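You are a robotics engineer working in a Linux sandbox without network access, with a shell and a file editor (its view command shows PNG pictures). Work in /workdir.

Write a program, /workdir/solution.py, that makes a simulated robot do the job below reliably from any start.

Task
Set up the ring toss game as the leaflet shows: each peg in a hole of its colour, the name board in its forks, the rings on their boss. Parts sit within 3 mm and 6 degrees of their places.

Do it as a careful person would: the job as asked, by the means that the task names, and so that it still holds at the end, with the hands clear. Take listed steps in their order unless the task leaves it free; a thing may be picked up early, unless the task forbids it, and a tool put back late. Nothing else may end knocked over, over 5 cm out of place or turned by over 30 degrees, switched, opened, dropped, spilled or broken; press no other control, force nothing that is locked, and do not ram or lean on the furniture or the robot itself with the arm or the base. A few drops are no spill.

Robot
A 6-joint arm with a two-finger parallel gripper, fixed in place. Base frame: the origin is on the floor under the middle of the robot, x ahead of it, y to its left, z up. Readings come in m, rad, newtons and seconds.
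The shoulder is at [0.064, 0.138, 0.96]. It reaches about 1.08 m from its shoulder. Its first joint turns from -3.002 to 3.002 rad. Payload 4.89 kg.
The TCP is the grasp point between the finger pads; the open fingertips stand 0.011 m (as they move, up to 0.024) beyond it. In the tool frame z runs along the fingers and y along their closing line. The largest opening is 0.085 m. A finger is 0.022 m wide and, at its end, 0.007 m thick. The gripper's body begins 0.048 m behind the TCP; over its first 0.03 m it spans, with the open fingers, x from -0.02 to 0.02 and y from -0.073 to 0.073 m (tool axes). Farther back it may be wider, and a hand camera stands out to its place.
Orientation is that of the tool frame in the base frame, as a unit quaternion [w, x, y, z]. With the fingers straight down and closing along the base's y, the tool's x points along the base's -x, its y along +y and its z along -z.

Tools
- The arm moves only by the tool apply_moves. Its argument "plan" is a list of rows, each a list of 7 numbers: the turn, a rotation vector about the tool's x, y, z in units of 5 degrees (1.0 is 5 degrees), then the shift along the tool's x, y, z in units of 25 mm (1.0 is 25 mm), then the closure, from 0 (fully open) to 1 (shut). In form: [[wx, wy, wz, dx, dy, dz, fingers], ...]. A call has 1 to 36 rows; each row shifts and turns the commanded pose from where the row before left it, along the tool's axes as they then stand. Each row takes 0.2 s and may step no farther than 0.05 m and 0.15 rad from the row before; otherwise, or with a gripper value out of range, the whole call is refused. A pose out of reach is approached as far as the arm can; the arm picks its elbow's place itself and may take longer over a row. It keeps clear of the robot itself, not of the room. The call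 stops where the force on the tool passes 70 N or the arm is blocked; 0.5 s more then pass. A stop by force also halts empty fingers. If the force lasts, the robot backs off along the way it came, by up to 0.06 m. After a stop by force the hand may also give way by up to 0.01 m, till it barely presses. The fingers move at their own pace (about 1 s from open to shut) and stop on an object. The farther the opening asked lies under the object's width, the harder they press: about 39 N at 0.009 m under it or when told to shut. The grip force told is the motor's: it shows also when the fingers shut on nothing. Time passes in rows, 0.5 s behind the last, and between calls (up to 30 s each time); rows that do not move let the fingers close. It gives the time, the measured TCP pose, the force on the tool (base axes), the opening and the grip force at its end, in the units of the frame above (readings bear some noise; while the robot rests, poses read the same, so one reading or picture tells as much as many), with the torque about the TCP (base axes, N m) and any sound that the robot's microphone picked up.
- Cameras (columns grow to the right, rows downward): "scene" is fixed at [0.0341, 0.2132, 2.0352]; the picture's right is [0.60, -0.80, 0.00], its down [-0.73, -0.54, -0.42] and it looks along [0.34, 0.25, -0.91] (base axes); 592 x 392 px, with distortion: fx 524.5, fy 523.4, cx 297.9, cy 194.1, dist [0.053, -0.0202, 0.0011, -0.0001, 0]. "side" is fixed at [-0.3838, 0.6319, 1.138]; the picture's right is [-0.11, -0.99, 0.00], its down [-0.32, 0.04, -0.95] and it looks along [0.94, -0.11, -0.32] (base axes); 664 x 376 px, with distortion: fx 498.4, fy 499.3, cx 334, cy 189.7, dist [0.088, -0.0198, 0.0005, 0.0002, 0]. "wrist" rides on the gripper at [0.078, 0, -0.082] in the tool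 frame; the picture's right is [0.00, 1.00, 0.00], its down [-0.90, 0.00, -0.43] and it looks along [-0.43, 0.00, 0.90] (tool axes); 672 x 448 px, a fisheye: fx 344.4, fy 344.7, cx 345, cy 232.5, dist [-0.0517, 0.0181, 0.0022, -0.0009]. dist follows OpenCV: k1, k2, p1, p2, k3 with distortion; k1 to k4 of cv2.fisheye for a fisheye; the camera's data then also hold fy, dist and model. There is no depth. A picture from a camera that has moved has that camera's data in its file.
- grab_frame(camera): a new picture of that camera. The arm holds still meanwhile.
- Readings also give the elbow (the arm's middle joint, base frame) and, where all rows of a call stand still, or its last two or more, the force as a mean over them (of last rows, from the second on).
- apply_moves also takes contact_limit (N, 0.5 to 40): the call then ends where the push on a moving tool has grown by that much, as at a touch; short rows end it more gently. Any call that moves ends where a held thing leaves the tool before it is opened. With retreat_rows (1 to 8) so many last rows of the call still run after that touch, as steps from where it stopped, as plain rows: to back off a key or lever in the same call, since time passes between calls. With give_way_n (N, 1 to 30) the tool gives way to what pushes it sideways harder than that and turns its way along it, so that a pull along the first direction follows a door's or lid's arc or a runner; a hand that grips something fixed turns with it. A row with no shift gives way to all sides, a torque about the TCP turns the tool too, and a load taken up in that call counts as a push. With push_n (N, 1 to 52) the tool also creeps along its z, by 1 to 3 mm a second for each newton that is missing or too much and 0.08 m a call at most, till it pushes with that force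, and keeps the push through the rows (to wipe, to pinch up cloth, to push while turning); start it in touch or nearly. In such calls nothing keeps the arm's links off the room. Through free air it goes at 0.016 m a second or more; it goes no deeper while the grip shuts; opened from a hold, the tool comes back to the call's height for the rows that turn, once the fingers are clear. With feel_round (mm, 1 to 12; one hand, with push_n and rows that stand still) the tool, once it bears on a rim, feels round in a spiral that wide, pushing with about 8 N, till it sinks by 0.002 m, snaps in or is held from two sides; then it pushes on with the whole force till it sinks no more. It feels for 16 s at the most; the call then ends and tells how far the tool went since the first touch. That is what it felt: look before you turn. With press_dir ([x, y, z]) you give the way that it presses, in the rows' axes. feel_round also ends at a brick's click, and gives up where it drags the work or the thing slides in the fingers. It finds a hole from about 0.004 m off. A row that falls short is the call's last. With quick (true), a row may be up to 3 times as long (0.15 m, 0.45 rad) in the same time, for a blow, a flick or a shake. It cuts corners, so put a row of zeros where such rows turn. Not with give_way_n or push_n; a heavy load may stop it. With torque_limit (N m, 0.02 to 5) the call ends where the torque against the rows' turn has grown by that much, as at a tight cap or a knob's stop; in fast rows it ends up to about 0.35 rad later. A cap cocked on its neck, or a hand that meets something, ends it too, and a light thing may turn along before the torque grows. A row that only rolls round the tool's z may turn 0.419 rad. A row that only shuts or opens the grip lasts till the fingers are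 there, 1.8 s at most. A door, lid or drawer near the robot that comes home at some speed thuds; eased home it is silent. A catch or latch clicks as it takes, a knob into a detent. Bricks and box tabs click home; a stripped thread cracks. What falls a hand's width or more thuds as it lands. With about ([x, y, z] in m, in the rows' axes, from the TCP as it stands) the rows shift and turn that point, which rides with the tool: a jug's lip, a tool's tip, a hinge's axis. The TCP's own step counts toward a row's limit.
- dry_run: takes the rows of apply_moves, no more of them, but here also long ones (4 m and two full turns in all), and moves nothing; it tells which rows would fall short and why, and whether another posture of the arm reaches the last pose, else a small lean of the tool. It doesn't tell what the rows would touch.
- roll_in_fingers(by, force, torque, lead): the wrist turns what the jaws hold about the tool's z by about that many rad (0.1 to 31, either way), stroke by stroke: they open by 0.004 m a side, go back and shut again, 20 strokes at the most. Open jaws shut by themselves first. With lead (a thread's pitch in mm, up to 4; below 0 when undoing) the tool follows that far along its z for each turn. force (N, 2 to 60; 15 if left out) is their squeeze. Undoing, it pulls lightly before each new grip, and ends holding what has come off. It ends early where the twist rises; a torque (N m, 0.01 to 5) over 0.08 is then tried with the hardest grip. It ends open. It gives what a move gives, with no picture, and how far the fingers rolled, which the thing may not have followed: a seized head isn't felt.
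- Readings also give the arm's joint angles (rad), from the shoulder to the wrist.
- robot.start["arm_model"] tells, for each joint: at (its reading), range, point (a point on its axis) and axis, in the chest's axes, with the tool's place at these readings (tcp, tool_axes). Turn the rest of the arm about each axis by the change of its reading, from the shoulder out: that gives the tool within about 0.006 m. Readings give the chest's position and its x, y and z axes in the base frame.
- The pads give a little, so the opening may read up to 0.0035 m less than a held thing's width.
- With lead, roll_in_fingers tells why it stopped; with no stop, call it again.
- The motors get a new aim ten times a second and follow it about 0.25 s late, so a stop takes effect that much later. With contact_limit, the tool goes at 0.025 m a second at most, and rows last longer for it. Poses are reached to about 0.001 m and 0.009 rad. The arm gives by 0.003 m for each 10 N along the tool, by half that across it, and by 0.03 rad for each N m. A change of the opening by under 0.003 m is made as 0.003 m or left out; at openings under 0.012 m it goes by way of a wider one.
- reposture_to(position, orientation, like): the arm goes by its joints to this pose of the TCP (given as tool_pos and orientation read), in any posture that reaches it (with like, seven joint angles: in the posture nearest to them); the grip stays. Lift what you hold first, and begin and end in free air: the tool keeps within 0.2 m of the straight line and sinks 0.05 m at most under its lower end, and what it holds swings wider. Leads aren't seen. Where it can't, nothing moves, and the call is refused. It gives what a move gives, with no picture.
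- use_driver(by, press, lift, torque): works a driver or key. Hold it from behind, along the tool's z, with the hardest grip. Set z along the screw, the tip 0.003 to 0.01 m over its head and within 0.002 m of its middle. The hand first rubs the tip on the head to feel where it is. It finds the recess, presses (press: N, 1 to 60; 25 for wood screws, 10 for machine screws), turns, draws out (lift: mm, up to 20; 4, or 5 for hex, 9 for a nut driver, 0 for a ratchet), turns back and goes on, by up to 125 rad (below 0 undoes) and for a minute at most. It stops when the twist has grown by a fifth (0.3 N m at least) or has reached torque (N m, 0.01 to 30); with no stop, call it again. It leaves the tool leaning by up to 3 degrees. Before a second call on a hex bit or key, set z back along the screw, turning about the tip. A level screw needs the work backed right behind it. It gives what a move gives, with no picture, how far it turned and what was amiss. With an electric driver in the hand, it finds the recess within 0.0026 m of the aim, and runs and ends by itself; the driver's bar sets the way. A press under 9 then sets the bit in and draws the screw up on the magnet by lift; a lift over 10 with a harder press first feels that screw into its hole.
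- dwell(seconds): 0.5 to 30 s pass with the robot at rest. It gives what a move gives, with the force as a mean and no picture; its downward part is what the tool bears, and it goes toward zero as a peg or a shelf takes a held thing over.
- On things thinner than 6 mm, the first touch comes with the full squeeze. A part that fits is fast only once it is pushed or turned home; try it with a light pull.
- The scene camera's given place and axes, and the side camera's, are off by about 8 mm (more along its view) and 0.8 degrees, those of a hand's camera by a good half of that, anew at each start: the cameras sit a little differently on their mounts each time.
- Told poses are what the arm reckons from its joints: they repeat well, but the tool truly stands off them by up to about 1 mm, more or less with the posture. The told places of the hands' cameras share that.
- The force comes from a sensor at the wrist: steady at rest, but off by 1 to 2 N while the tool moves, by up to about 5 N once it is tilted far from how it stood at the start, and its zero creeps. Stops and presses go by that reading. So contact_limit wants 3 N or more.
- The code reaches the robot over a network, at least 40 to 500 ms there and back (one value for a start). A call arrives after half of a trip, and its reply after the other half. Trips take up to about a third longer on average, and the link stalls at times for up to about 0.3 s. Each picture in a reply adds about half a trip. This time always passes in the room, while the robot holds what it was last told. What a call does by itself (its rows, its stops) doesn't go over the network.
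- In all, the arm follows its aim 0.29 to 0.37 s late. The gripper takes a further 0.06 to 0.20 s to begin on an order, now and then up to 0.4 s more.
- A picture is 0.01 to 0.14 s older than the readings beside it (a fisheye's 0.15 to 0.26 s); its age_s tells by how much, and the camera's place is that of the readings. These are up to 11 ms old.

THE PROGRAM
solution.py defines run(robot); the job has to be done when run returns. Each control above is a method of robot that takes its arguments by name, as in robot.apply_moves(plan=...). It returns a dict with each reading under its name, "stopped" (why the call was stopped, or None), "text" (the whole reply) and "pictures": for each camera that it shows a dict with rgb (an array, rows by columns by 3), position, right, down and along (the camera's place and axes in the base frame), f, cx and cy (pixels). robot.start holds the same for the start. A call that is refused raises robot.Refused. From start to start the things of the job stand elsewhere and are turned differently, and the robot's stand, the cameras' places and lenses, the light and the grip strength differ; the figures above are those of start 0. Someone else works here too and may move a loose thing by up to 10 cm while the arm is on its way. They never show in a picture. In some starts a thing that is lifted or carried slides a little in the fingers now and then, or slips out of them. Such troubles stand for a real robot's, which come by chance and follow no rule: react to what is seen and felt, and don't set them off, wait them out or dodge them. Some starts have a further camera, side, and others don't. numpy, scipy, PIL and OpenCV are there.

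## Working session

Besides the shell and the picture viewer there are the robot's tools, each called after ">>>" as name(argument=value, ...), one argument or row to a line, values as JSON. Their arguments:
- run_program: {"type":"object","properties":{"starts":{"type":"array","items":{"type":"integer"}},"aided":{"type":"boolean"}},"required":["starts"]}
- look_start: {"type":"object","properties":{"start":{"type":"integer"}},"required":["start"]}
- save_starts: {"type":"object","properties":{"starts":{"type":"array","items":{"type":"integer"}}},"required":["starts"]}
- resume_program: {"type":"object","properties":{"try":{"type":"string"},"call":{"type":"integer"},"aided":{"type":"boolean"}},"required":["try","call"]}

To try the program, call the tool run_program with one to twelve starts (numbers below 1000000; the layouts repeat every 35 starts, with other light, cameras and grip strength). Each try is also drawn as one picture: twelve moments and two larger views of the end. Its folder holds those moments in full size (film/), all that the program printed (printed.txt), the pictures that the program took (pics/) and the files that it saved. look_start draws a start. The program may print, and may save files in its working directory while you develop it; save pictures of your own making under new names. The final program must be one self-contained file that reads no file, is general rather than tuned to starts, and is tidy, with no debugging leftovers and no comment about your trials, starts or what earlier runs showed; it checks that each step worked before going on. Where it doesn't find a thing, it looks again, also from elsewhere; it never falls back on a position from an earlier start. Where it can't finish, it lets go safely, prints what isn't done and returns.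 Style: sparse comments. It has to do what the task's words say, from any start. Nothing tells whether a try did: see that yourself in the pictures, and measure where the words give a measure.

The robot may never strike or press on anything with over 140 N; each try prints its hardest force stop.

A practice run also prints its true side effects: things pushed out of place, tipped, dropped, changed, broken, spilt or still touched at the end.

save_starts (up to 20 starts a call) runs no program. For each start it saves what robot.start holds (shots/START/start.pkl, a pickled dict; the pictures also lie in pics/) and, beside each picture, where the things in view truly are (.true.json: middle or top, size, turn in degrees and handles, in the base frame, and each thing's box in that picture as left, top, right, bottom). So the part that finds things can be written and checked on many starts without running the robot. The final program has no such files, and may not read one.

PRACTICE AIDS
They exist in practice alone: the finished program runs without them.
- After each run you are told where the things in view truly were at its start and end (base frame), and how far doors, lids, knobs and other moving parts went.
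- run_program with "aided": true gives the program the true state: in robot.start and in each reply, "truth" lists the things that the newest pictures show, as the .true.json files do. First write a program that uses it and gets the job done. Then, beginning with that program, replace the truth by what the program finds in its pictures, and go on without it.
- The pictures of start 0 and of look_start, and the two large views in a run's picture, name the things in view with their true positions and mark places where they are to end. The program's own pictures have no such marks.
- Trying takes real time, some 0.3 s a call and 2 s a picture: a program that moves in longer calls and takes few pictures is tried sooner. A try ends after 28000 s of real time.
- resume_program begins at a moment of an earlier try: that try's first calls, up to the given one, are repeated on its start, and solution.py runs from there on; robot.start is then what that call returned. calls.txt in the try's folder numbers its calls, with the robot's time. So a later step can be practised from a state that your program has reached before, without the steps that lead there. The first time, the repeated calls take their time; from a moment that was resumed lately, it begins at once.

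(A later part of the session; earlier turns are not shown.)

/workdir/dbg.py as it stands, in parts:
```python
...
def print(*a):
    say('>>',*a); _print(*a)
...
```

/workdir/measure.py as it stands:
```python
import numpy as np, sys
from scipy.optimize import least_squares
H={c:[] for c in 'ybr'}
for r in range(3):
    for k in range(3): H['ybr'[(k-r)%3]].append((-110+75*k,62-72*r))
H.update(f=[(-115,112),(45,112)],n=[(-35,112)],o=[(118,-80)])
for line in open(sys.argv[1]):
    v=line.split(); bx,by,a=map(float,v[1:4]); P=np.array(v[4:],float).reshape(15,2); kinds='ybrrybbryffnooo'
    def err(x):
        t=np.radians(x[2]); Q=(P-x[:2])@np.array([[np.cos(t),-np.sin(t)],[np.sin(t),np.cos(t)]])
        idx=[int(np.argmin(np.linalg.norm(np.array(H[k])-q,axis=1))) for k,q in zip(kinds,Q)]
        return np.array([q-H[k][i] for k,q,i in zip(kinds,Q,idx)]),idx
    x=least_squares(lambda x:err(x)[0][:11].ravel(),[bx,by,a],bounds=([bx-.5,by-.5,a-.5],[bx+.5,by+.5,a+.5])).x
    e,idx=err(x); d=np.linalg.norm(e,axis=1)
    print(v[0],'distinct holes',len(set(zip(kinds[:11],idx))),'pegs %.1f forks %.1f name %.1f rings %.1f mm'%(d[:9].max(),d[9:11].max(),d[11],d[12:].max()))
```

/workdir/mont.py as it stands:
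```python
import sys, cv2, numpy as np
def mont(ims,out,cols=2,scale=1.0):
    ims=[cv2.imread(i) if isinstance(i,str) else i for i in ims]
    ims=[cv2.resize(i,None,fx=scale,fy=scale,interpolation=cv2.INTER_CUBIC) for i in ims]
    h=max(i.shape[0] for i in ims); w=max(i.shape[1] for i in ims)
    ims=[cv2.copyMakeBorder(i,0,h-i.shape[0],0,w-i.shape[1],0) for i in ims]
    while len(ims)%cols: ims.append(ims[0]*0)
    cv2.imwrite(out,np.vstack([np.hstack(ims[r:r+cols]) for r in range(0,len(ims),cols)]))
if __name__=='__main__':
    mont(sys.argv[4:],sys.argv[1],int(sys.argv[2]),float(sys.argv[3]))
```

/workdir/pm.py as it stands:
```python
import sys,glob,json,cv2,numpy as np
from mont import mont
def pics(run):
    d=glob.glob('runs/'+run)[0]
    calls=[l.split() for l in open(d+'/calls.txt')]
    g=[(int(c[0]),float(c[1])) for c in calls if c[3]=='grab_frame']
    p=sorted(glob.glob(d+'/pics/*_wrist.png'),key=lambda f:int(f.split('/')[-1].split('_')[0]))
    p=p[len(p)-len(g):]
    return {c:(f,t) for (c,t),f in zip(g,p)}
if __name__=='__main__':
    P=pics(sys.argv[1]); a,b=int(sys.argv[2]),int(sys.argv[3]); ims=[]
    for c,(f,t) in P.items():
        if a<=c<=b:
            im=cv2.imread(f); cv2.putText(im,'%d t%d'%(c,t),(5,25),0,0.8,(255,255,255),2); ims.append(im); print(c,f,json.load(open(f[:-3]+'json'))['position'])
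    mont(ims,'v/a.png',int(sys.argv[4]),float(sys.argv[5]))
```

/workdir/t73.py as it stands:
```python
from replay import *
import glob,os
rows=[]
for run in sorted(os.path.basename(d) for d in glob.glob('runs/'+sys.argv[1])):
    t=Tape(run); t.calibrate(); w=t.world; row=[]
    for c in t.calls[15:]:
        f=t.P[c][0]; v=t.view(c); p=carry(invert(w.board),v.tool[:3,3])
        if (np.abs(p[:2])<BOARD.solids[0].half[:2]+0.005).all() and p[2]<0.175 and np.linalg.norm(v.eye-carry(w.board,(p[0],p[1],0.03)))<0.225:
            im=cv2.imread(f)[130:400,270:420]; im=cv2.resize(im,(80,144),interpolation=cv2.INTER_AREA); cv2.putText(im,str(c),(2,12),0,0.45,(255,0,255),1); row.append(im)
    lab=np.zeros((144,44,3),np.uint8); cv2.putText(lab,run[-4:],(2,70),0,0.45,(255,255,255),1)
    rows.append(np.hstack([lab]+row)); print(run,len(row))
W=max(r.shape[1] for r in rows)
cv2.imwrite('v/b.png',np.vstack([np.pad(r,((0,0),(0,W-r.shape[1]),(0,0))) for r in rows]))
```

>>> run_program(
  starts=[1115,1116,1117,1118,1119,1120,1121,1122,1123,1124,1125,1126],
)

```text
start 1115: the program ran to its end; ended at 965 s after 422 calls; force stops 0; side effects: none; picture: runs/046_start1115/film.png
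truly, at the start (base frame, m): ring toss board middle [0.355, 0.564, 0.754], turned -46.0 degrees; yellow peg middle [0.219, 0.75, 0.768], turned -45.0 degrees; blue peg middle [0.255, 0.785, 0.775], turned -45.0 degrees; red peg middle [0.065, 0.832, 0.728], turned -132.0 degrees; red peg middle [0.181, 0.662, 0.752], turned -127.0 degrees; yellow peg middle [0.184, 0.785, 0.768], turned -45.0 degrees; blue peg middle [0.219, 0.82, 0.775], turned -45.0 degrees; blue peg middle [0.184, 0.856, 0.775], turned -45.0 degrees; red peg middle [0.113, 0.785, 0.76], turned -45.0 degrees; yellow peg middle [0.148, 0.82, 0.768], turned -45.0 degrees; green fork post middle [0.554, 0.442, 0.765], turned -175.0 degrees; green fork post middle [0.651, 0.339, 0.766], turned -45.0 degrees; name board middle [0.668, 0.428, 0.758], turned -45.0 degrees; orange ring middle [0.505, 0.382, 0.734], turned -45.0 degrees; orange ring middle [0.564, 0.323, 0.734], turned -45.0 degrees; orange ring middle [0.622, 0.264, 0.734], turned -45.0 degrees
truly, at the end (base frame, m): ring toss board middle [0.355, 0.564, 0.754], turned -46.0 degrees; yellow peg middle [0.323, 0.478, 0.77], turned -79.0 degrees; blue peg middle [0.375, 0.528, 0.777], turned -83.0 degrees; red peg middle [0.271, 0.532, 0.762], turned -4.0 degrees; red peg middle [0.427, 0.578, 0.762], turned -124.0 degrees; yellow peg middle [0.323, 0.582, 0.77], turned -78.0 degrees; blue peg middle [0.22, 0.586, 0.777], turned -66.0 degrees; blue peg middle [0.375, 0.633, 0.777], turned -62.0 degrees; red peg middle [0.271, 0.636, 0.762], turned -53.0 degrees; yellow peg middle [0.323, 0.686, 0.77], turned -74.0 degrees; green fork post middle [0.467, 0.609, 0.767], turned 134.0 degrees; green fork post middle [0.356, 0.724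, 0.767], turned -46.0 degrees; name board middle [0.412, 0.667, 0.798], turned -46.0 degrees; orange ring middle [0.379, 0.423, 0.75], turned 28.0 degrees; orange ring middle [0.378, 0.425, 0.762], turned 25.0 degrees; orange ring middle [0.379, 0.425, 0.774], turned 2.0 degrees
The game is set up.

start 1116: the program ran to its end; ended at 1058 s after 414 calls; force stops 0; side effects: none; picture: runs/046_start1116/film.png
truly, at the start (base frame, m): ring toss board middle [0.389, 0.599, 0.754], turned -48.0 degrees; yellow peg middle [0.254, 0.785, 0.768], turned -45.0 degrees; blue peg middle [0.29, 0.82, 0.775], turned -45.0 degrees; red peg middle [0.238, 0.691, 0.746], turned 53.0 degrees; red peg middle [0.282, 0.734, 0.744], turned 112.0 degrees; yellow peg middle [0.219, 0.82, 0.768], turned -45.0 degrees; blue peg middle [0.254, 0.856, 0.775], turned -45.0 degrees; blue peg middle [0.219, 0.891, 0.775], turned -45.0 degrees; red peg middle [0.184, 0.785, 0.76], turned 63.0 degrees; yellow peg middle [0.184, 0.856, 0.768], turned -45.0 degrees; green fork post middle [0.578, 0.487, 0.739], turned -168.0 degrees; green fork post middle [0.686, 0.375, 0.766], turned -45.0 degrees; name board middle [0.703, 0.463, 0.758], turned -45.0 degrees; orange ring middle [0.54, 0.417, 0.734], turned -45.0 degrees; orange ring middle [0.599, 0.359, 0.734], turned -45.0 degrees; orange ring middle [0.658, 0.3, 0.734], turned -45.0 degrees
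truly, at the end (base frame, m): ring toss board middle [0.389, 0.599, 0.754], turned -48.0 degrees; yellow peg middle [0.354, 0.515, 0.77], turned -85.0 degrees; blue peg middle [0.255, 0.626, 0.777], turned -68.0 degrees; red peg middle [0.304, 0.571, 0.762], turned 160.0 degrees; red peg middle [0.308, 0.674, 0.762], turned 116.0 degrees; yellow peg middle [0.358, 0.619, 0.77], turned -83.0 degrees; blue peg middle [0.409, 0.563, 0.777], turned -87.0 degrees; blue peg middle [0.411, 0.667, 0.777], turned -64.0 degrees; red peg middle [0.462, 0.611, 0.762], turned 34.0 degrees; yellow peg middle [0.361, 0.723, 0.77], turned -66.0 degrees; green fork post middle [0.395, 0.76, 0.767], turned 132.0 degrees; green fork post middle [0.502, 0.641, 0.767], turned -48.0 degrees; name board middle [0.449, 0.7, 0.798], turned -48.0 degrees; orange ring middle [0.408, 0.458, 0.762], turned -20.0 degrees; orange ring middle [0.408, 0.457, 0.75], turned -54.0 degrees; orange ring middle [0.408, 0.458, 0.774], turned 2.0 degrees
Trying again: something is in the way of a ring.
The game is set up.

start 1117: the program ran to its end; ended at 889 s after 388 calls; force stops 0; side effects: none; picture: runs/046_start1117/film.png
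truly, at the start (base frame, m): ring toss board middle [0.452, 0.515, 0.754], turned -45.0 degrees; yellow peg middle [0.325, 0.714, 0.768], turned -45.0 degrees; blue peg middle [0.361, 0.75, 0.775], turned -45.0 degrees; red peg middle [0.363, 0.803, 0.752], turned 132.0 degrees; red peg middle [0.255, 0.714, 0.76], turned -45.0 degrees; yellow peg middle [0.29, 0.75, 0.768], turned -45.0 degrees; blue peg middle [0.325, 0.785, 0.775], turned -45.0 degrees; blue peg middle [0.29, 0.82, 0.775], turned -45.0 degrees; red peg middle [0.32, 0.844, 0.752], turned 30.0 degrees; yellow peg middle [0.255, 0.785, 0.768], turned -45.0 degrees; green fork post middle [0.686, 0.375, 0.766], turned -45.0 degrees; green fork post middle [0.757, 0.304, 0.766], turned -45.0 degrees; name board middle [0.774, 0.392, 0.758], turned -45.0 degrees; orange ring middle [0.611, 0.346, 0.734], turned -45.0 degrees; orange ring middle [0.67, 0.288, 0.734], turned -45.0 degrees; orange ring middle [0.728, 0.229, 0.734], turned -45.0 degrees
truly, at the end (base frame, m): ring toss board middle [0.452, 0.515, 0.754], turned -45.0 degrees; yellow peg middle [0.418, 0.637, 0.77], turned -76.0 degrees; blue peg middle [0.473, 0.48, 0.777], turned -95.0 degrees; red peg middle [0.37, 0.481, 0.762], turned 104.0 degrees; red peg middle [0.367, 0.585, 0.762], turned -52.0 degrees; yellow peg middle [0.422, 0.429, 0.77], turned -98.0 degrees; blue peg middle [0.317, 0.534, 0.777], turned -81.0 degrees; blue peg middle [0.47, 0.583, 0.777], turned -62.0 degrees; red peg middle [0.524, 0.531, 0.762], turned 0.0 degrees; yellow peg middle [0.421, 0.532, 0.77], turned -62.0 degrees; green fork post middle [0.562, 0.563, 0.767], turned -44.0 degrees; green fork post middle [0.448, 0.675, 0.767], turned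 -44.0 degrees; name board middle [0.506, 0.618, 0.798], turned -45.0 degrees; orange ring middle [0.48, 0.375, 0.75], turned -23.0 degrees; orange ring middle [0.48, 0.375, 0.762], turned -31.0 degrees; orange ring middle [0.48, 0.375, 0.774], turned -43.0 degrees
The game is set up.

start 1118: the program ran to its end; ended at 1201 s after 446 calls; force stops 0; side effects: none; picture: runs/046_start1118/film.png
truly, at the start (base frame, m): ring toss board middle [0.392, 0.6, 0.754], turned -47.0 degrees; yellow peg middle [0.254, 0.785, 0.768], turned -45.0 degrees; blue peg middle [0.29, 0.82, 0.775], turned -45.0 degrees; red peg middle [0.178, 0.701, 0.728], turned 136.0 degrees; red peg middle [0.141, 0.908, 0.728], turned 41.0 degrees; yellow peg middle [0.219, 0.82, 0.768], turned -45.0 degrees; blue peg middle [0.254, 0.856, 0.775], turned -45.0 degrees; blue peg middle [0.219, 0.891, 0.775], turned -45.0 degrees; red peg middle [0.089, 0.787, 0.728], turned -49.0 degrees; yellow peg middle [0.184, 0.856, 0.768], turned -45.0 degrees; green fork post middle [0.597, 0.484, 0.765], turned 47.0 degrees; green fork post middle [0.686, 0.375, 0.766], turned -45.0 degrees; name board middle [0.703, 0.463, 0.758], turned -45.0 degrees; orange ring middle [0.54, 0.417, 0.734], turned -45.0 degrees; orange ring middle [0.599, 0.359, 0.734], turned -45.0 degrees; orange ring middle [0.658, 0.3, 0.734], turned -45.0 degrees
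truly, at the end (base frame, m): ring toss board middle [0.392, 0.6, 0.754], turned -47.0 degrees; yellow peg middle [0.359, 0.515, 0.77], turned -85.0 degrees; blue peg middle [0.412, 0.564, 0.777], turned -84.0 degrees; red peg middle [0.308, 0.57, 0.762], turned -40.0 degrees; red peg middle [0.465, 0.614, 0.762], turned -17.0 degrees; yellow peg middle [0.36, 0.618, 0.77], turned -72.0 degrees; blue peg middle [0.257, 0.624, 0.777], turned -65.0 degrees; blue peg middle [0.413, 0.668, 0.777], turned -74.0 degrees; red peg middle [0.31, 0.674, 0.762], turned -17.0 degrees; yellow peg middle [0.362, 0.723, 0.77], turned -64.0 degrees; green fork post middle [0.395, 0.76, 0.767], turned 133.0 degrees; green fork post middle [0.505, 0.644, 0.767], turned -47.0 degrees; name board middle [0.45, 0.703, 0.798], turned -47.0 degrees; orange ring middle [0.414, 0.46, 0.75], turned 21.0 degrees; orange ring middle [0.415, 0.459, 0.762], turned 32.0 degrees; orange ring middle [0.415, 0.46, 0.774], turned 1.0 degrees
The game is set up.

start 1119: the program ran to its end; ended at 1552 s after 633 calls; force stops 0; side effects: none; picture: runs/046_start1119/film.png
truly, at the start (base frame, m): ring toss board middle [0.317, 0.539, 0.754], turned -47.0 degrees; yellow peg middle [0.207, 0.769, 0.768], turned -46.0 degrees; blue peg middle [0.243, 0.804, 0.775], turned -46.0 degrees; red peg middle [0.171, 0.734, 0.76], turned -46.0 degrees; red peg middle [0.292, 0.843, 0.728], turned -52.0 degrees; yellow peg middle [0.172, 0.805, 0.768], turned -46.0 degrees; blue peg middle [0.208, 0.84, 0.775], turned -46.0 degrees; blue peg middle [0.173, 0.875, 0.775], turned -46.0 degrees; red peg middle [0.101, 0.805, 0.76], turned -46.0 degrees; yellow peg middle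 [0.137, 0.84, 0.768], turned -46.0 degrees; green fork post middle [0.588, 0.458, 0.738], turned -79.0 degrees; green fork post middle [0.651, 0.339, 0.766], turned -45.0 degrees; name board middle [0.668, 0.427, 0.758], turned -45.0 degrees; orange ring middle [0.505, 0.382, 0.734], turned -45.0 degrees; orange ring middle [0.564, 0.323, 0.734], turned -45.0 degrees; orange ring middle [0.622, 0.264, 0.734], turned -45.0 degrees
truly, at the end (base frame, m): ring toss board middle [0.317, 0.539, 0.754], turned -47.0 degrees; yellow peg middle [0.286, 0.558, 0.77], turned -59.0 degrees; blue peg middle [0.337, 0.502, 0.777], turned -77.0 degrees; red peg middle [0.236, 0.613, 0.762], turned -51.0 degrees; red peg middle [0.233, 0.509, 0.762], turned -107.0 degrees; yellow peg middle [0.284, 0.454, 0.77], turned -77.0 degrees; blue peg middle [0.182, 0.564, 0.777], turned -61.0 degrees; blue peg middle [0.339, 0.606, 0.777], turned -71.0 degrees; red peg middle [0.39, 0.551, 0.762], turned -75.0 degrees; yellow peg middle [0.289, 0.662, 0.77], turned -77.0 degrees; green fork post middle [0.322, 0.699, 0.767], turned -48.0 degrees; green fork post middle [0.43, 0.581, 0.767], turned -48.0 degrees; name board middle [0.376, 0.64, 0.798], turned -48.0 degrees; orange ring middle [0.339, 0.398, 0.75], turned -57.0 degrees; orange ring middle [0.338, 0.398, 0.762], turned 23.0 degrees; orange ring middle [0.338, 0.398, 0.774], turned 3.0 degrees
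Trying again: there is no room to grip a red peg.
Trying again: there is no room to grip a red peg.
Trying again: there is no room to grip a red peg.
Trying again: there is no room to grip a red peg.
Trying again: there is no room to grip a red peg.
Trying again: there is no room to grip a red peg.
Trying again: there is no room to grip a red peg.
Trying again: there is no room to grip a red peg.
Trying again: a red peg was moved.
Trying again: something is in the way of a red peg.
Trying again: something is in the way of a red peg.
Trying again: something is in the way of a red peg.
Trying again: something is in the way of a red peg.
Trying again: something is in the way of a red peg.
Trying again: something is in the way of a red peg.
Trying again: the fingers missed a red peg.
Trying again: something is in the way of a red peg.
The game is set up.

start 1120: the program ran to its end; ended at 955 s after 418 calls; force stops 0; side effects: none; picture: runs/046_start1120/film.png
truly, at the start (base frame, m): ring toss board middle [0.457, 0.528, 0.754], turned -48.0 degrees; yellow peg middle [0.325, 0.714, 0.768], turned -45.0 degrees; blue peg middle [0.361, 0.75, 0.775], turned -45.0 degrees; red peg middle [0.353, 0.847, 0.728], turned 122.0 degrees; red peg middle [0.255, 0.714, 0.76], turned -45.0 degrees; yellow peg middle [0.29, 0.75, 0.768], turned -45.0 degrees; blue peg middle [0.325, 0.785, 0.775], turned -45.0 degrees; blue peg middle [0.29, 0.82, 0.775], turned -45.0 degrees; red peg middle [0.228, 0.812, 0.752], turned -125.0 degrees; yellow peg middle [0.255, 0.785, 0.768], turned -45.0 degrees; green fork post middle [0.686, 0.375, 0.766], turned -45.0 degrees; green fork post middle [0.757, 0.304, 0.766], turned -45.0 degrees; name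 board middle [0.774, 0.392, 0.758], turned -45.0 degrees; orange ring middle [0.611, 0.346, 0.734], turned -45.0 degrees; orange ring middle [0.67, 0.288, 0.734], turned -45.0 degrees; orange ring middle [0.728, 0.229, 0.734], turned -45.0 degrees
truly, at the end (base frame, m): ring toss board middle [0.457, 0.528, 0.754], turned -48.0 degrees; yellow peg middle [0.427, 0.547, 0.77], turned -76.0 degrees; blue peg middle [0.48, 0.595, 0.777], turned -86.0 degrees; red peg middle [0.531, 0.539, 0.762], turned 132.0 degrees; red peg middle [0.374, 0.499, 0.762], turned -62.0 degrees; yellow peg middle [0.43, 0.651, 0.77], turned -80.0 degrees; blue peg middle [0.477, 0.492, 0.777], turned -74.0 degrees; blue peg middle [0.323, 0.555, 0.777], turned -43.0 degrees; red peg middle [0.377, 0.603, 0.762], turned -139.0 degrees; yellow peg middle [0.424, 0.443, 0.77], turned -80.0 degrees; green fork post middle [0.571, 0.569, 0.767], turned -48.0 degrees; green fork post middle [0.464, 0.688, 0.767], turned -48.0 degrees; name board middle [0.518, 0.629, 0.798], turned -48.0 degrees; orange ring middle [0.478, 0.387, 0.75], turned 23.0 degrees; orange ring middle [0.477, 0.386, 0.762], turned 26.0 degrees; orange ring middle [0.477, 0.387, 0.774], turned 4.0 degrees
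The game is set up.

start 1121: the program ran to its end; ended at 1283 s after 489 calls; force stops 0; side effects: none; picture: runs/046_start1121/film.png
truly, at the start (base frame, m): ring toss board middle [0.293, 0.568, 0.754], turned -43.0 degrees; yellow peg middle [0.148, 0.75, 0.768], turned -45.0 degrees; blue peg middle [0.184, 0.785, 0.775], turned -45.0 degrees; red peg middle [-0.007, 0.789, 0.752], turned -49.0 degrees; red peg middle [0.109, 0.664, 0.752], turned 104.0 degrees; yellow peg middle [0.113, 0.785, 0.768], turned -45.0 degrees; blue peg middle [0.148, 0.82, 0.775], turned -45.0 degrees; blue peg middle [0.113, 0.856, 0.775], turned -45.0 degrees; red peg middle [0.187, 0.729, 0.728], turned -40.0 degrees; yellow peg middle [0.078, 0.82, 0.768], turned -45.0 degrees; green fork post middle [0.481, 0.438, 0.765], turned 175.0 degrees; green fork post middle [0.58, 0.34, 0.766], turned -45.0 degrees; name board middle [0.597, 0.428, 0.758], turned -45.0 degrees; orange ring middle [0.434, 0.382, 0.734], turned -45.0 degrees; orange ring middle [0.493, 0.323, 0.734], turned -45.0 degrees; orange ring middle [0.551, 0.265, 0.734], turned -45.0 degrees
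truly, at the end (base frame, m): ring toss board middle [0.293, 0.568, 0.754], turned -43.0 degrees; yellow peg middle [0.265, 0.48, 0.77], turned -70.0 degrees; blue peg middle [0.315, 0.533, 0.777], turned -82.0 degrees; red peg middle [0.364, 0.585, 0.762], turned -77.0 degrees; red peg middle [0.206, 0.635, 0.762], turned 101.0 degrees; yellow peg middle [0.261, 0.584, 0.77], turned -64.0 degrees; blue peg middle [0.156, 0.584, 0.777], turned -54.0 degrees; blue peg middle [0.31, 0.637, 0.777], turned -70.0 degrees; red peg middle [0.211, 0.532, 0.762], turned 75.0 degrees; yellow peg middle [0.256, 0.688, 0.77], turned -57.0 degrees; green fork post middle [0.403, 0.618, 0.767], turned 136.0 degrees; green fork post middle [0.287, 0.728, 0.767], turned -44.0 degrees; name board middle [0.346, 0.673, 0.798], turned -44.0 degrees; orange ring middle [0.324, 0.427, 0.75], turned -56.0 degrees; orange ring middle [0.323, 0.428, 0.762], turned 33.0 degrees; orange ring middle [0.323, 0.428, 0.774], turned -1.0 degrees
The game is set up.

start 1122: the program ran to its end; ended at 1648 s after 601 calls; force stops 0; side effects: none; picture: runs/046_start1122/film.png
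truly, at the start (base frame, m): ring toss board middle [0.374, 0.518, 0.754], turned -38.0 degrees; yellow peg middle [0.254, 0.714, 0.768], turned -45.0 degrees; blue peg middle [0.29, 0.75, 0.775], turned -45.0 degrees; red peg middle [0.219, 0.679, 0.76], turned -45.0 degrees; red peg middle [0.173, 0.868, 0.728], turned 35.0 degrees; yellow peg middle [0.219, 0.75, 0.768], turned -45.0 degrees; blue peg middle [0.254, 0.785, 0.775], turned -45.0 degrees; blue peg middle [0.219, 0.82, 0.775], turned -45.0 degrees; red peg middle [0.262, 0.867, 0.728], turned 138.0 degrees; yellow peg middle [0.184, 0.785, 0.768], turned -45.0 degrees; green fork post middle [0.597, 0.405, 0.765], turned 92.0 degrees; green fork post middle [0.686, 0.304, 0.766], turned -45.0 degrees; name board middle [0.703, 0.393, 0.758], turned -45.0 degrees; orange ring middle [0.54, 0.347, 0.734], turned -45.0 degrees; orange ring middle [0.599, 0.288, 0.734], turned -45.0 degrees; orange ring middle [0.658, 0.229, 0.734], turned -45.0 degrees
truly, at the end (base frame, m): ring toss board middle [0.376, 0.517, 0.754], turned -37.0 degrees; yellow peg middle [0.326, 0.633, 0.77], turned -66.0 degrees; blue peg middle [0.401, 0.484, 0.777], turned -89.0 degrees; red peg middle [0.282, 0.575, 0.762], turned -55.0 degrees; red peg middle [0.299, 0.473, 0.762], turned 80.0 degrees; yellow peg middle [0.358, 0.427, 0.77], turned 5.0 degrees; blue peg middle [0.239, 0.518, 0.777], turned -63.0 degrees; blue peg middle [0.386, 0.587, 0.777], turned -63.0 degrees; red peg middle [0.445, 0.542, 0.762], turned 177.0 degrees; yellow peg middle [0.342, 0.53, 0.77], turned -57.0 degrees; green fork post middle [0.48, 0.579, 0.767], turned 145.0 degrees; green fork post middle [0.353, 0.676, 0.767], turned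 -38.0 degrees; name board middle [0.416, 0.627, 0.798], turned -38.0 degrees; orange ring middle [0.421, 0.382, 0.75], turned -26.0 degrees; orange ring middle [0.421, 0.382, 0.762], turned -25.0 degrees; orange ring middle [0.421, 0.382, 0.774], turned -43.0 degrees
Trying again: a yellow peg slipped out of the fingers.
Trying again: a red peg slipped out of the fingers.
Trying again: a red peg was moved.
The game is set up.

start 1123: the program ran to its end; ended at 1515 s after 536 calls; force stops 0; side effects: none; picture: runs/046_start1123/film.png
truly, at the start (base frame, m): ring toss board middle [0.287, 0.583, 0.754], turned -48.0 degrees; yellow peg middle [0.184, 0.785, 0.768], turned -45.0 degrees; blue peg middle [0.219, 0.82, 0.775], turned -45.0 degrees; red peg middle [0.063, 0.743, 0.728], turned 131.0 degrees; red peg middle [0.082, 0.915, 0.728], turned -128.0 degrees; yellow peg middle [0.148, 0.82, 0.768], turned -45.0 degrees; blue peg middle [0.184, 0.856, 0.775], turned -45.0 degrees; blue peg middle [0.148, 0.891, 0.775], turned -45.0 degrees; red peg middle [0.113, 0.785, 0.76], turned 173.0 degrees; yellow peg middle [0.113, 0.856, 0.768], turned -45.0 degrees; green fork post middle [0.492, 0.484, 0.765], turned 48.0 degrees; green fork post middle [0.615, 0.375, 0.766], turned -45.0 degrees; name board middle [0.633, 0.463, 0.758], turned -45.0 degrees; orange ring middle [0.469, 0.417, 0.734], turned -45.0 degrees; orange ring middle [0.528, 0.359, 0.734], turned -45.0 degrees; orange ring middle [0.587, 0.3, 0.734], turned -45.0 degrees
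truly, at the end (base frame, m): ring toss board middle [0.287, 0.583, 0.754], turned -48.0 degrees; yellow peg middle [0.256, 0.602, 0.77], turned -70.0 degrees; blue peg middle [0.153, 0.609, 0.777], turned -52.0 degrees; red peg middle [0.206, 0.658, 0.762], turned 163.0 degrees; red peg middle [0.359, 0.595, 0.762], turned -78.0 degrees; yellow peg middle [0.254, 0.498, 0.77], turned -69.0 degrees; blue peg middle [0.306, 0.546, 0.777], turned -67.0 degrees; blue peg middle [0.309, 0.651, 0.777], turned -78.0 degrees; red peg middle [0.203, 0.554, 0.762], turned 155.0 degrees; yellow peg middle [0.259, 0.706, 0.77], turned -80.0 degrees; green fork post middle [0.293, 0.743, 0.767], turned 132.0 degrees; green fork post middle [0.4, 0.625, 0.767], turned -48.0 degrees; name board middle [0.347, 0.684, 0.798], turned -48.0 degrees; orange ring middle [0.307, 0.442, 0.75], turned -55.0 degrees; orange ring middle [0.308, 0.443, 0.762], turned 28.0 degrees; orange ring middle [0.307, 0.442, 0.774], turned 0.0 degrees
The game is set up.

start 1124: the program ran to its end; ended at 944 s after 418 calls; force stops 0; side effects: none; picture: runs/046_start1124/film.png
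truly, at the start (base frame, m): ring toss board middle [0.265, 0.549, 0.754], turned -45.0 degrees; yellow peg middle [0.149, 0.75, 0.768], turned -45.0 degrees; blue peg middle [0.184, 0.785, 0.775], turned -45.0 degrees; red peg middle [0.181, 0.704, 0.746], turned 66.0 degrees; red peg middle [0.129, 0.675, 0.752], turned -134.0 degrees; yellow peg middle [0.113, 0.785, 0.768], turned -45.0 degrees; blue peg middle [0.148, 0.82, 0.775], turned -45.0 degrees; blue peg middle [0.113, 0.856, 0.775], turned -45.0 degrees; red peg middle [0.013, 0.852, 0.728], turned 46.0 degrees; yellow peg middle [0.078, 0.82, 0.768], turned -45.0 degrees; green fork post middle [0.509, 0.41, 0.766], turned -45.0 degrees; green fork post middle [0.58, 0.339, 0.766], turned -45.0 degrees; name board middle [0.598, 0.428, 0.758], turned -45.0 degrees; orange ring middle [0.434, 0.382, 0.734], turned -45.0 degrees; orange ring middle [0.493, 0.323, 0.734], turned -45.0 degrees; orange ring middle [0.552, 0.264, 0.734], turned -45.0 degrees
truly, at the end (base frame, m): ring toss board middle [0.265, 0.549, 0.754], turned -45.0 degrees; yellow peg middle [0.233, 0.567, 0.77], turned -69.0 degrees; blue peg middle [0.287, 0.514, 0.777], turned -74.0 degrees; red peg middle [0.18, 0.619, 0.762], turned 59.0 degrees; red peg middle [0.182, 0.516, 0.762], turned -140.0 degrees; yellow peg middle [0.235, 0.463, 0.77], turned -65.0 degrees; blue peg middle [0.129, 0.568, 0.777], turned -48.0 degrees; blue peg middle [0.283, 0.618, 0.777], turned -78.0 degrees; red peg middle [0.337, 0.565, 0.762], turned -64.0 degrees; yellow peg middle [0.23, 0.67, 0.77], turned -78.0 degrees; green fork post middle [0.375, 0.597, 0.767], turned -45.0 degrees; green fork post middle [0.262, 0.71, 0.767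], turned -45.0 degrees; name board middle [0.319, 0.654, 0.798], turned -45.0 degrees; orange ring middle [0.292, 0.409, 0.75], turned -55.0 degrees; orange ring middle [0.292, 0.41, 0.762], turned 34.0 degrees; orange ring middle [0.293, 0.41, 0.774], turned -4.0 degrees
The game is set up.

start 1125: the program ran to its end; ended at 1080 s after 467 calls; force stops 0; side effects: none; picture: runs/046_start1125/film.png
truly, at the start (base frame, m): ring toss board middle [0.297, 0.569, 0.754], turned -47.0 degrees; yellow peg middle [0.148, 0.75, 0.768], turned -45.0 degrees; blue peg middle [0.184, 0.785, 0.775], turned -45.0 degrees; red peg middle [0.129, 0.897, 0.752], turned 63.0 degrees; red peg middle [0.078, 0.75, 0.76], turned -45.0 degrees; yellow peg middle [0.113, 0.785, 0.768], turned -45.0 degrees; blue peg middle [0.148, 0.82, 0.775], turned -45.0 degrees; blue peg middle [0.113, 0.856, 0.775], turned -45.0 degrees; red peg middle [0.102, 0.67, 0.752], turned 8.0 degrees; yellow peg middle [0.078, 0.82, 0.768], turned -45.0 degrees; green fork post middle [0.509, 0.41, 0.766], turned -45.0 degrees; green fork post middle [0.58, 0.34, 0.766], turned -45.0 degrees; name board middle [0.597, 0.428, 0.758], turned -45.0 degrees; orange ring middle [0.434, 0.382, 0.734], turned -45.0 degrees; orange ring middle [0.493, 0.323, 0.734], turned -45.0 degrees; orange ring middle [0.551, 0.265, 0.734], turned -45.0 degrees
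truly, at the end (base frame, m): ring toss board middle [0.297, 0.569, 0.754], turned -47.0 degrees; yellow peg middle [0.265, 0.588, 0.77], turned -69.0 degrees; blue peg middle [0.317, 0.534, 0.777], turned -74.0 degrees; red peg middle [0.369, 0.583, 0.762], turned 37.0 degrees; red peg middle [0.214, 0.643, 0.762], turned -58.0 degrees; yellow peg middle [0.264, 0.484, 0.77], turned 14.0 degrees; blue peg middle [0.162, 0.593, 0.777], turned -69.0 degrees; blue peg middle [0.318, 0.637, 0.777], turned -69.0 degrees; red peg middle [0.213, 0.539, 0.762], turned -6.0 degrees; yellow peg middle [0.267, 0.691, 0.77], turned -73.0 degrees; green fork post middle [0.409, 0.613, 0.767], turned -47.0 degrees; green fork post middle [0.3, 0.729, 0.767], turned -47.0 degrees; name board middle [0.354, 0.671, 0.798], turned -47.0 degrees; orange ring middle [0.32, 0.429, 0.75], turned 23.0 degrees; orange ring middle [0.319, 0.429, 0.762], turned 29.0 degrees; orange ring middle [0.319, 0.429, 0.774], turned 1.0 degrees
Trying again: a yellow peg slipped out of the fingers.
Trying again: a yellow peg slipped out of the fingers.
The game is set up.

start 1126: the program ran to its end; ended at 909 s after 397 calls; force stops 0; side effects: none; picture: runs/046_start1126/film.png
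truly, at the start (base frame, m): ring toss board middle [0.384, 0.616, 0.754], turned -47.0 degrees; yellow peg middle [0.262, 0.791, 0.768], turned -45.0 degrees; blue peg middle [0.298, 0.826, 0.775], turned -45.0 degrees; red peg middle [0.227, 0.755, 0.76], turned -45.0 degrees; red peg middle [0.118, 0.768, 0.728], turned -46.0 degrees; yellow peg middle [0.227, 0.826, 0.768], turned -45.0 degrees; blue peg middle [0.262, 0.861, 0.775], turned -45.0 degrees; blue peg middle [0.227, 0.897, 0.775], turned -45.0 degrees; red peg middle [0.096, 0.817, 0.752], turned 108.0 degrees; yellow peg middle [0.192, 0.861, 0.768], turned -45.0 degrees; green fork post middle [0.595, 0.469, 0.765], turned -55.0 degrees; green fork post middle [0.686, 0.375, 0.766], turned -45.0 degrees; name board middle [0.703, 0.463, 0.758], turned -45.0 degrees; orange ring middle [0.54, 0.417, 0.734], turned -45.0 degrees; orange ring middle [0.599, 0.359, 0.734], turned -45.0 degrees; orange ring middle [0.658, 0.3, 0.734], turned -45.0 degrees
truly, at the end (base frame, m): ring toss board middle [0.384, 0.616, 0.754], turned -47.0 degrees; yellow peg middle [0.352, 0.531, 0.77], turned -77.0 degrees; blue peg middle [0.249, 0.641, 0.777], turned -62.0 degrees; red peg middle [0.457, 0.628, 0.762], turned -63.0 degrees; red peg middle [0.3, 0.585, 0.762], turned 74.0 degrees; yellow peg middle [0.353, 0.634, 0.77], turned -76.0 degrees; blue peg middle [0.405, 0.58, 0.777], turned -85.0 degrees; blue peg middle [0.406, 0.683, 0.777], turned -63.0 degrees; red peg middle [0.302, 0.689, 0.762], turned 145.0 degrees; yellow peg middle [0.355, 0.739, 0.77], turned -68.0 degrees; green fork post middle [0.497, 0.659, 0.767], turned -47.0 degrees; green fork post middle [0.388, 0.776, 0.767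], turned -47.0 degrees; name board middle [0.443, 0.717, 0.798], turned -47.0 degrees; orange ring middle [0.405, 0.475, 0.75], turned -57.0 degrees; orange ring middle [0.406, 0.475, 0.762], turned 29.0 degrees; orange ring middle [0.407, 0.475, 0.774], turned 2.0 degrees
The game is set up.
```

```bash
cd /workdir && export OMP_NUM_THREADS=1 && cmp solution.py good_045.py && cat > end46.txt <<'E'
1115 355 564 -46 323 478 375 528 271 532 427 578 323 582 220 586 375 633 271 636 323 686 467 609 356 724 412 667 379 423 378 425 379 425
1116 389 599 -48 354 515 255 626 304 571 308 674 358 619 409 563 411 667 462 611 361 723 395 760 502 641 449 700 408 458 408 457 408 458
1117 452 515 -45 418 637 473 480 370 481 367 585 422 429 317 534 470 583 524 531 421 532 562 563 448 675 506 618 480 375 480 375 480 375
1118 392 600 -47 359 515 412 564 308 570 465 614 360 618 257 624 413 668 310 674 362 723 395 760 505 644 450 703 414 460 415 459 415 460
1119 317 539 -47 286 558 337 502 236 613 233 509 284 454 182 564 339 606 390 551 289 662 322 699 430 581 376 640 339 398 338 398 338 398
1120 457 528 -48 427 547 480 595 531 539 374 499 430 651 477 492 323 555 377 603 424 443 571 569 464 688 518 629 478 387 477 386 477 387
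1121 293 568 -43 265 480 315 533 364 585 206 635 261 584 156 584 310 637 211 532 256 688 403 618 287 728 346 673 324 427 323 428 323 428
1122 376 517 -37 326 633 401 484 282 575 299 473 358 427 239 518 386 587 445 542 342 530 480 579 353 676 416 627 421 382 421 382 421 382
1123 287 583 -48 256 602 153 609 206 658 359 595 254 498 306 546 309 651 203 554 259 706 293 743 400 625 347 684 307 442 308 443 307 442
1124 265 549 -45 233 567 287 514 180 619 182 516 235 463 129 568 283 618 337 565 230 670 375 597 262 710 319 654 292 409 292 410 293 410
1125 297 569 -47 265 588 317 534 369 583 214 643 264 484 162 593 318 637 213 539 267 691 409 613 300 729 354 671 320 429 319 429 319 429
1126 384 616 -47 352 531 249 641 457 628 300 585 353 634 405 580 406 683 302 689 355 739 497 659 388 776 443 717 405 475 406 475 407 475
E
python measure.py end46.txt; python t73.py '046_*' | tr '\n' ' '; python -c "
import cv2; im=cv2.imread('v/b.png'); print(im.shape); cv2.imwrite('v/c.png',cv2.resize(im,None,fx=0.6,fy=0.6,interpolation=cv2.INTER_AREA))"
```

```text
1115 distinct holes 11 pegs 1.0 forks 0.4 name 0.9 rings 1.9 mm
1116 distinct holes 11 pegs 0.8 forks 0.2 name 0.6 rings 1.3 mm
1117 distinct holes 11 pegs 1.0 forks 1.0 name 1.2 rings 0.3 mm
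1118 distinct holes 11 pegs 1.1 forks 0.6 name 0.8 rings 1.1 mm
1119 distinct holes 11 pegs 0.6 forks 0.2 name 0.2 rings 1.1 mm
1120 distinct holes 11 pegs 0.9 forks 0.2 name 0.7 rings 1.3 mm
1121 distinct holes 11 pegs 1.0 forks 0.5 name 1.5 rings 1.4 mm
1122 distinct holes 11 pegs 0.9 forks 0.7 name 0.1 rings 0.5 mm
1123 distinct holes 11 pegs 0.8 forks 0.5 name 0.6 rings 1.5 mm
1124 distinct holes 11 pegs 0.8 forks 0.5 name 0.7 rings 0.9 mm
1125 distinct holes 11 pegs 0.9 forks 0.8 name 0.6 rings 1.1 mm
1126 distinct holes 11 pegs 0.9 forks 0.1 name 0.7 rings 1.1 mm
046_start1115 19 046_start1116 20 046_start1117 17 046_start1118 18 046_start1119 28 046_start1120 18 046_start1121 22 046_start1122 63 046_start1123 18 046_start1124 20 046_start1125 39 046_start1126 18 (1728, 5084, 3)
```

View /workdir/v/c.png

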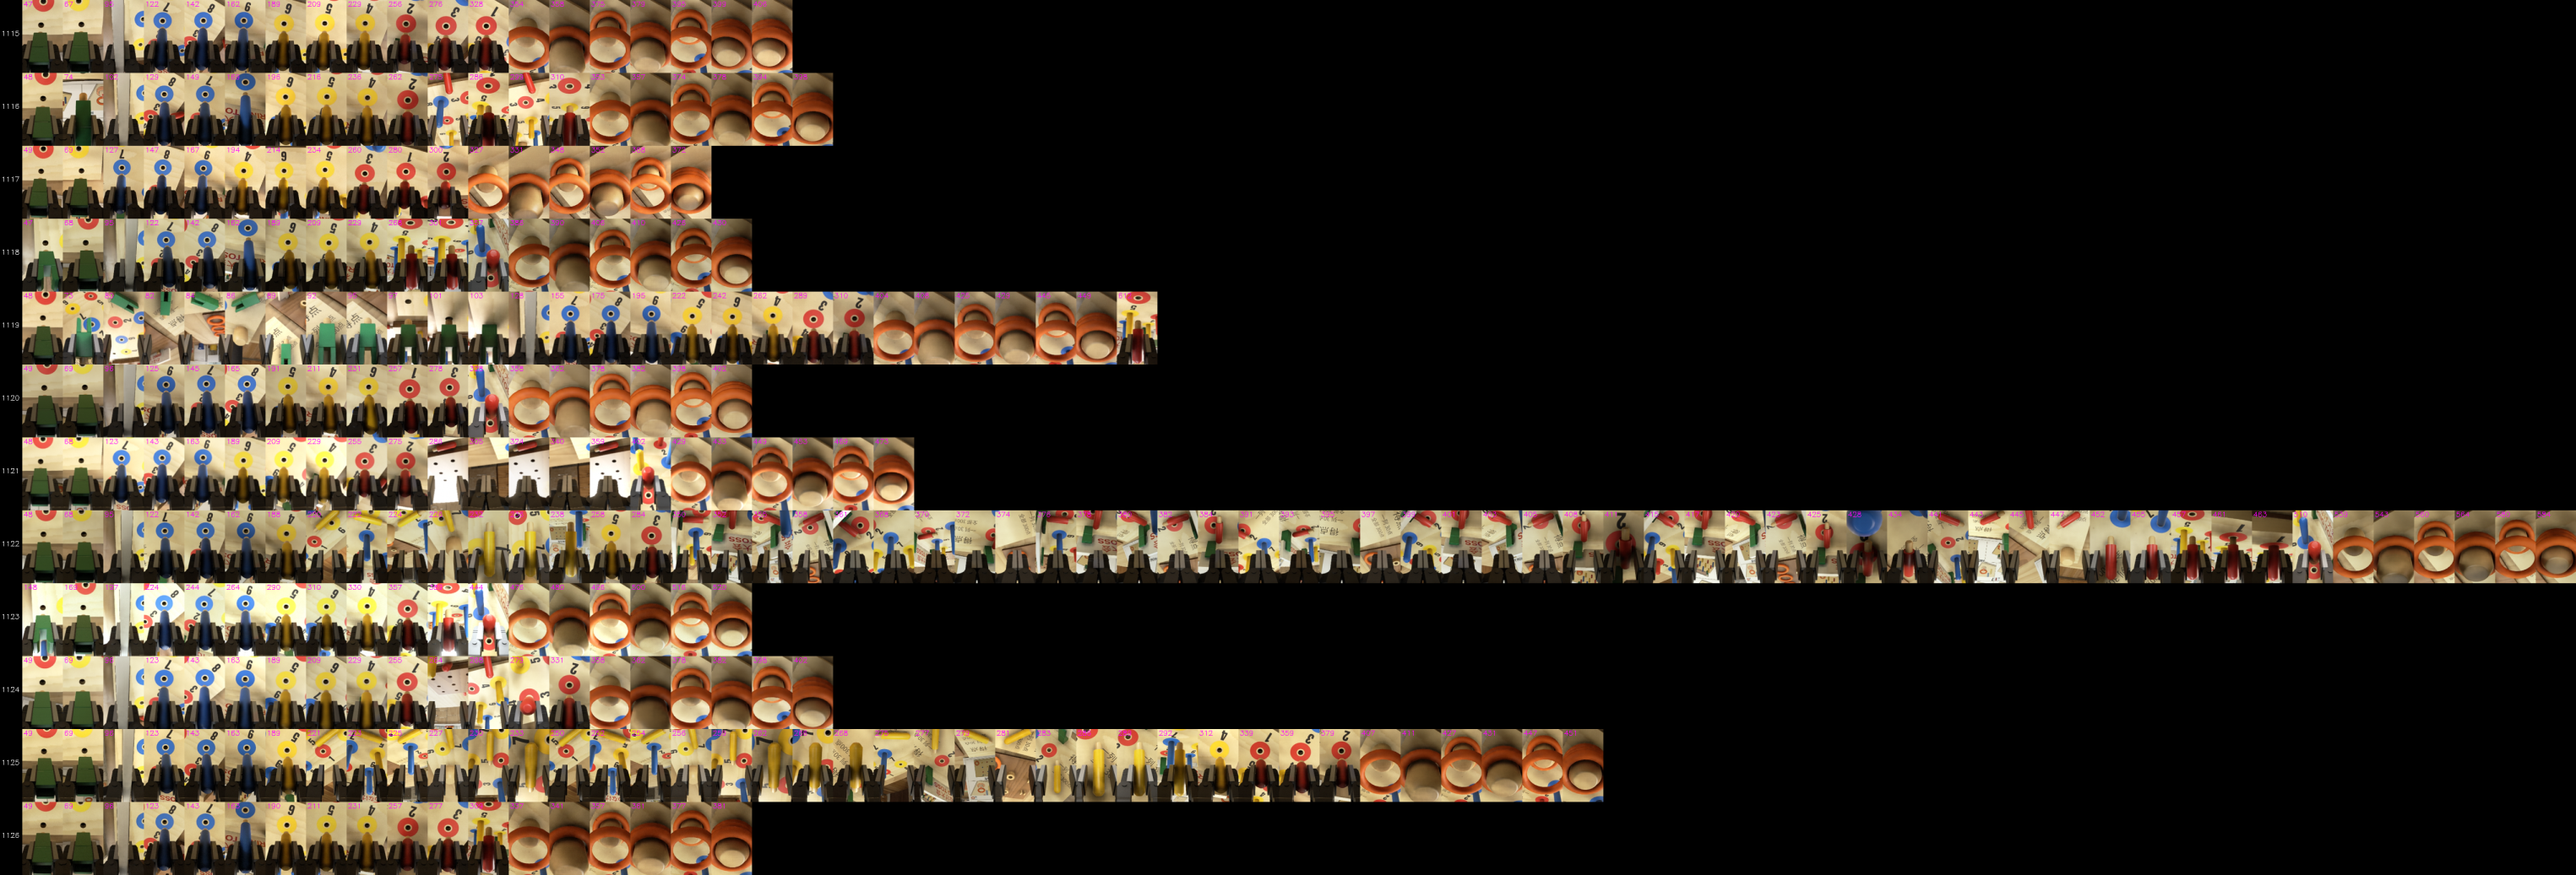

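```bash
cd /workdir && python - <<'E'
import pm,cv2,json
from mont import mont
P=pm.pics('046_start1119'); cs=[c for c in P if 312<c<415 or 500<c<620]
print(cs)
pick=[c for c in cs if c<335][:6]+[c for c in cs if c>500][8::3][:14]
ims=[]
for c in pick:
    im=cv2.imread(P[c][0]); cv2.putText(im,'%d t%d'%(c,P[c][1]),(5,25),0,0.8,(255,0,255),2); ims.append(im)
mont(ims,'v/a.png',5,0.55)
E
```

```text
[317, 319, 321, 323, 325, 327, 329, 331, 333, 335, 337, 339, 341, 343, 345, 347, 349, 351, 353, 355, 357, 359, 361, 363, 365, 367, 369, 371, 373, 375, 377, 379, 382, 384, 386, 388, 390, 392, 395, 398, 402, 404, 408, 412, 414, 503, 505, 507, 514, 516, 518, 525, 527, 529, 536, 538, 540, 547, 549, 551, 558, 560, 562, 564, 567, 569, 571, 574, 580, 582, 584, 591, 593, 596, 598, 600, 602, 604, 607, 610, 612]
```

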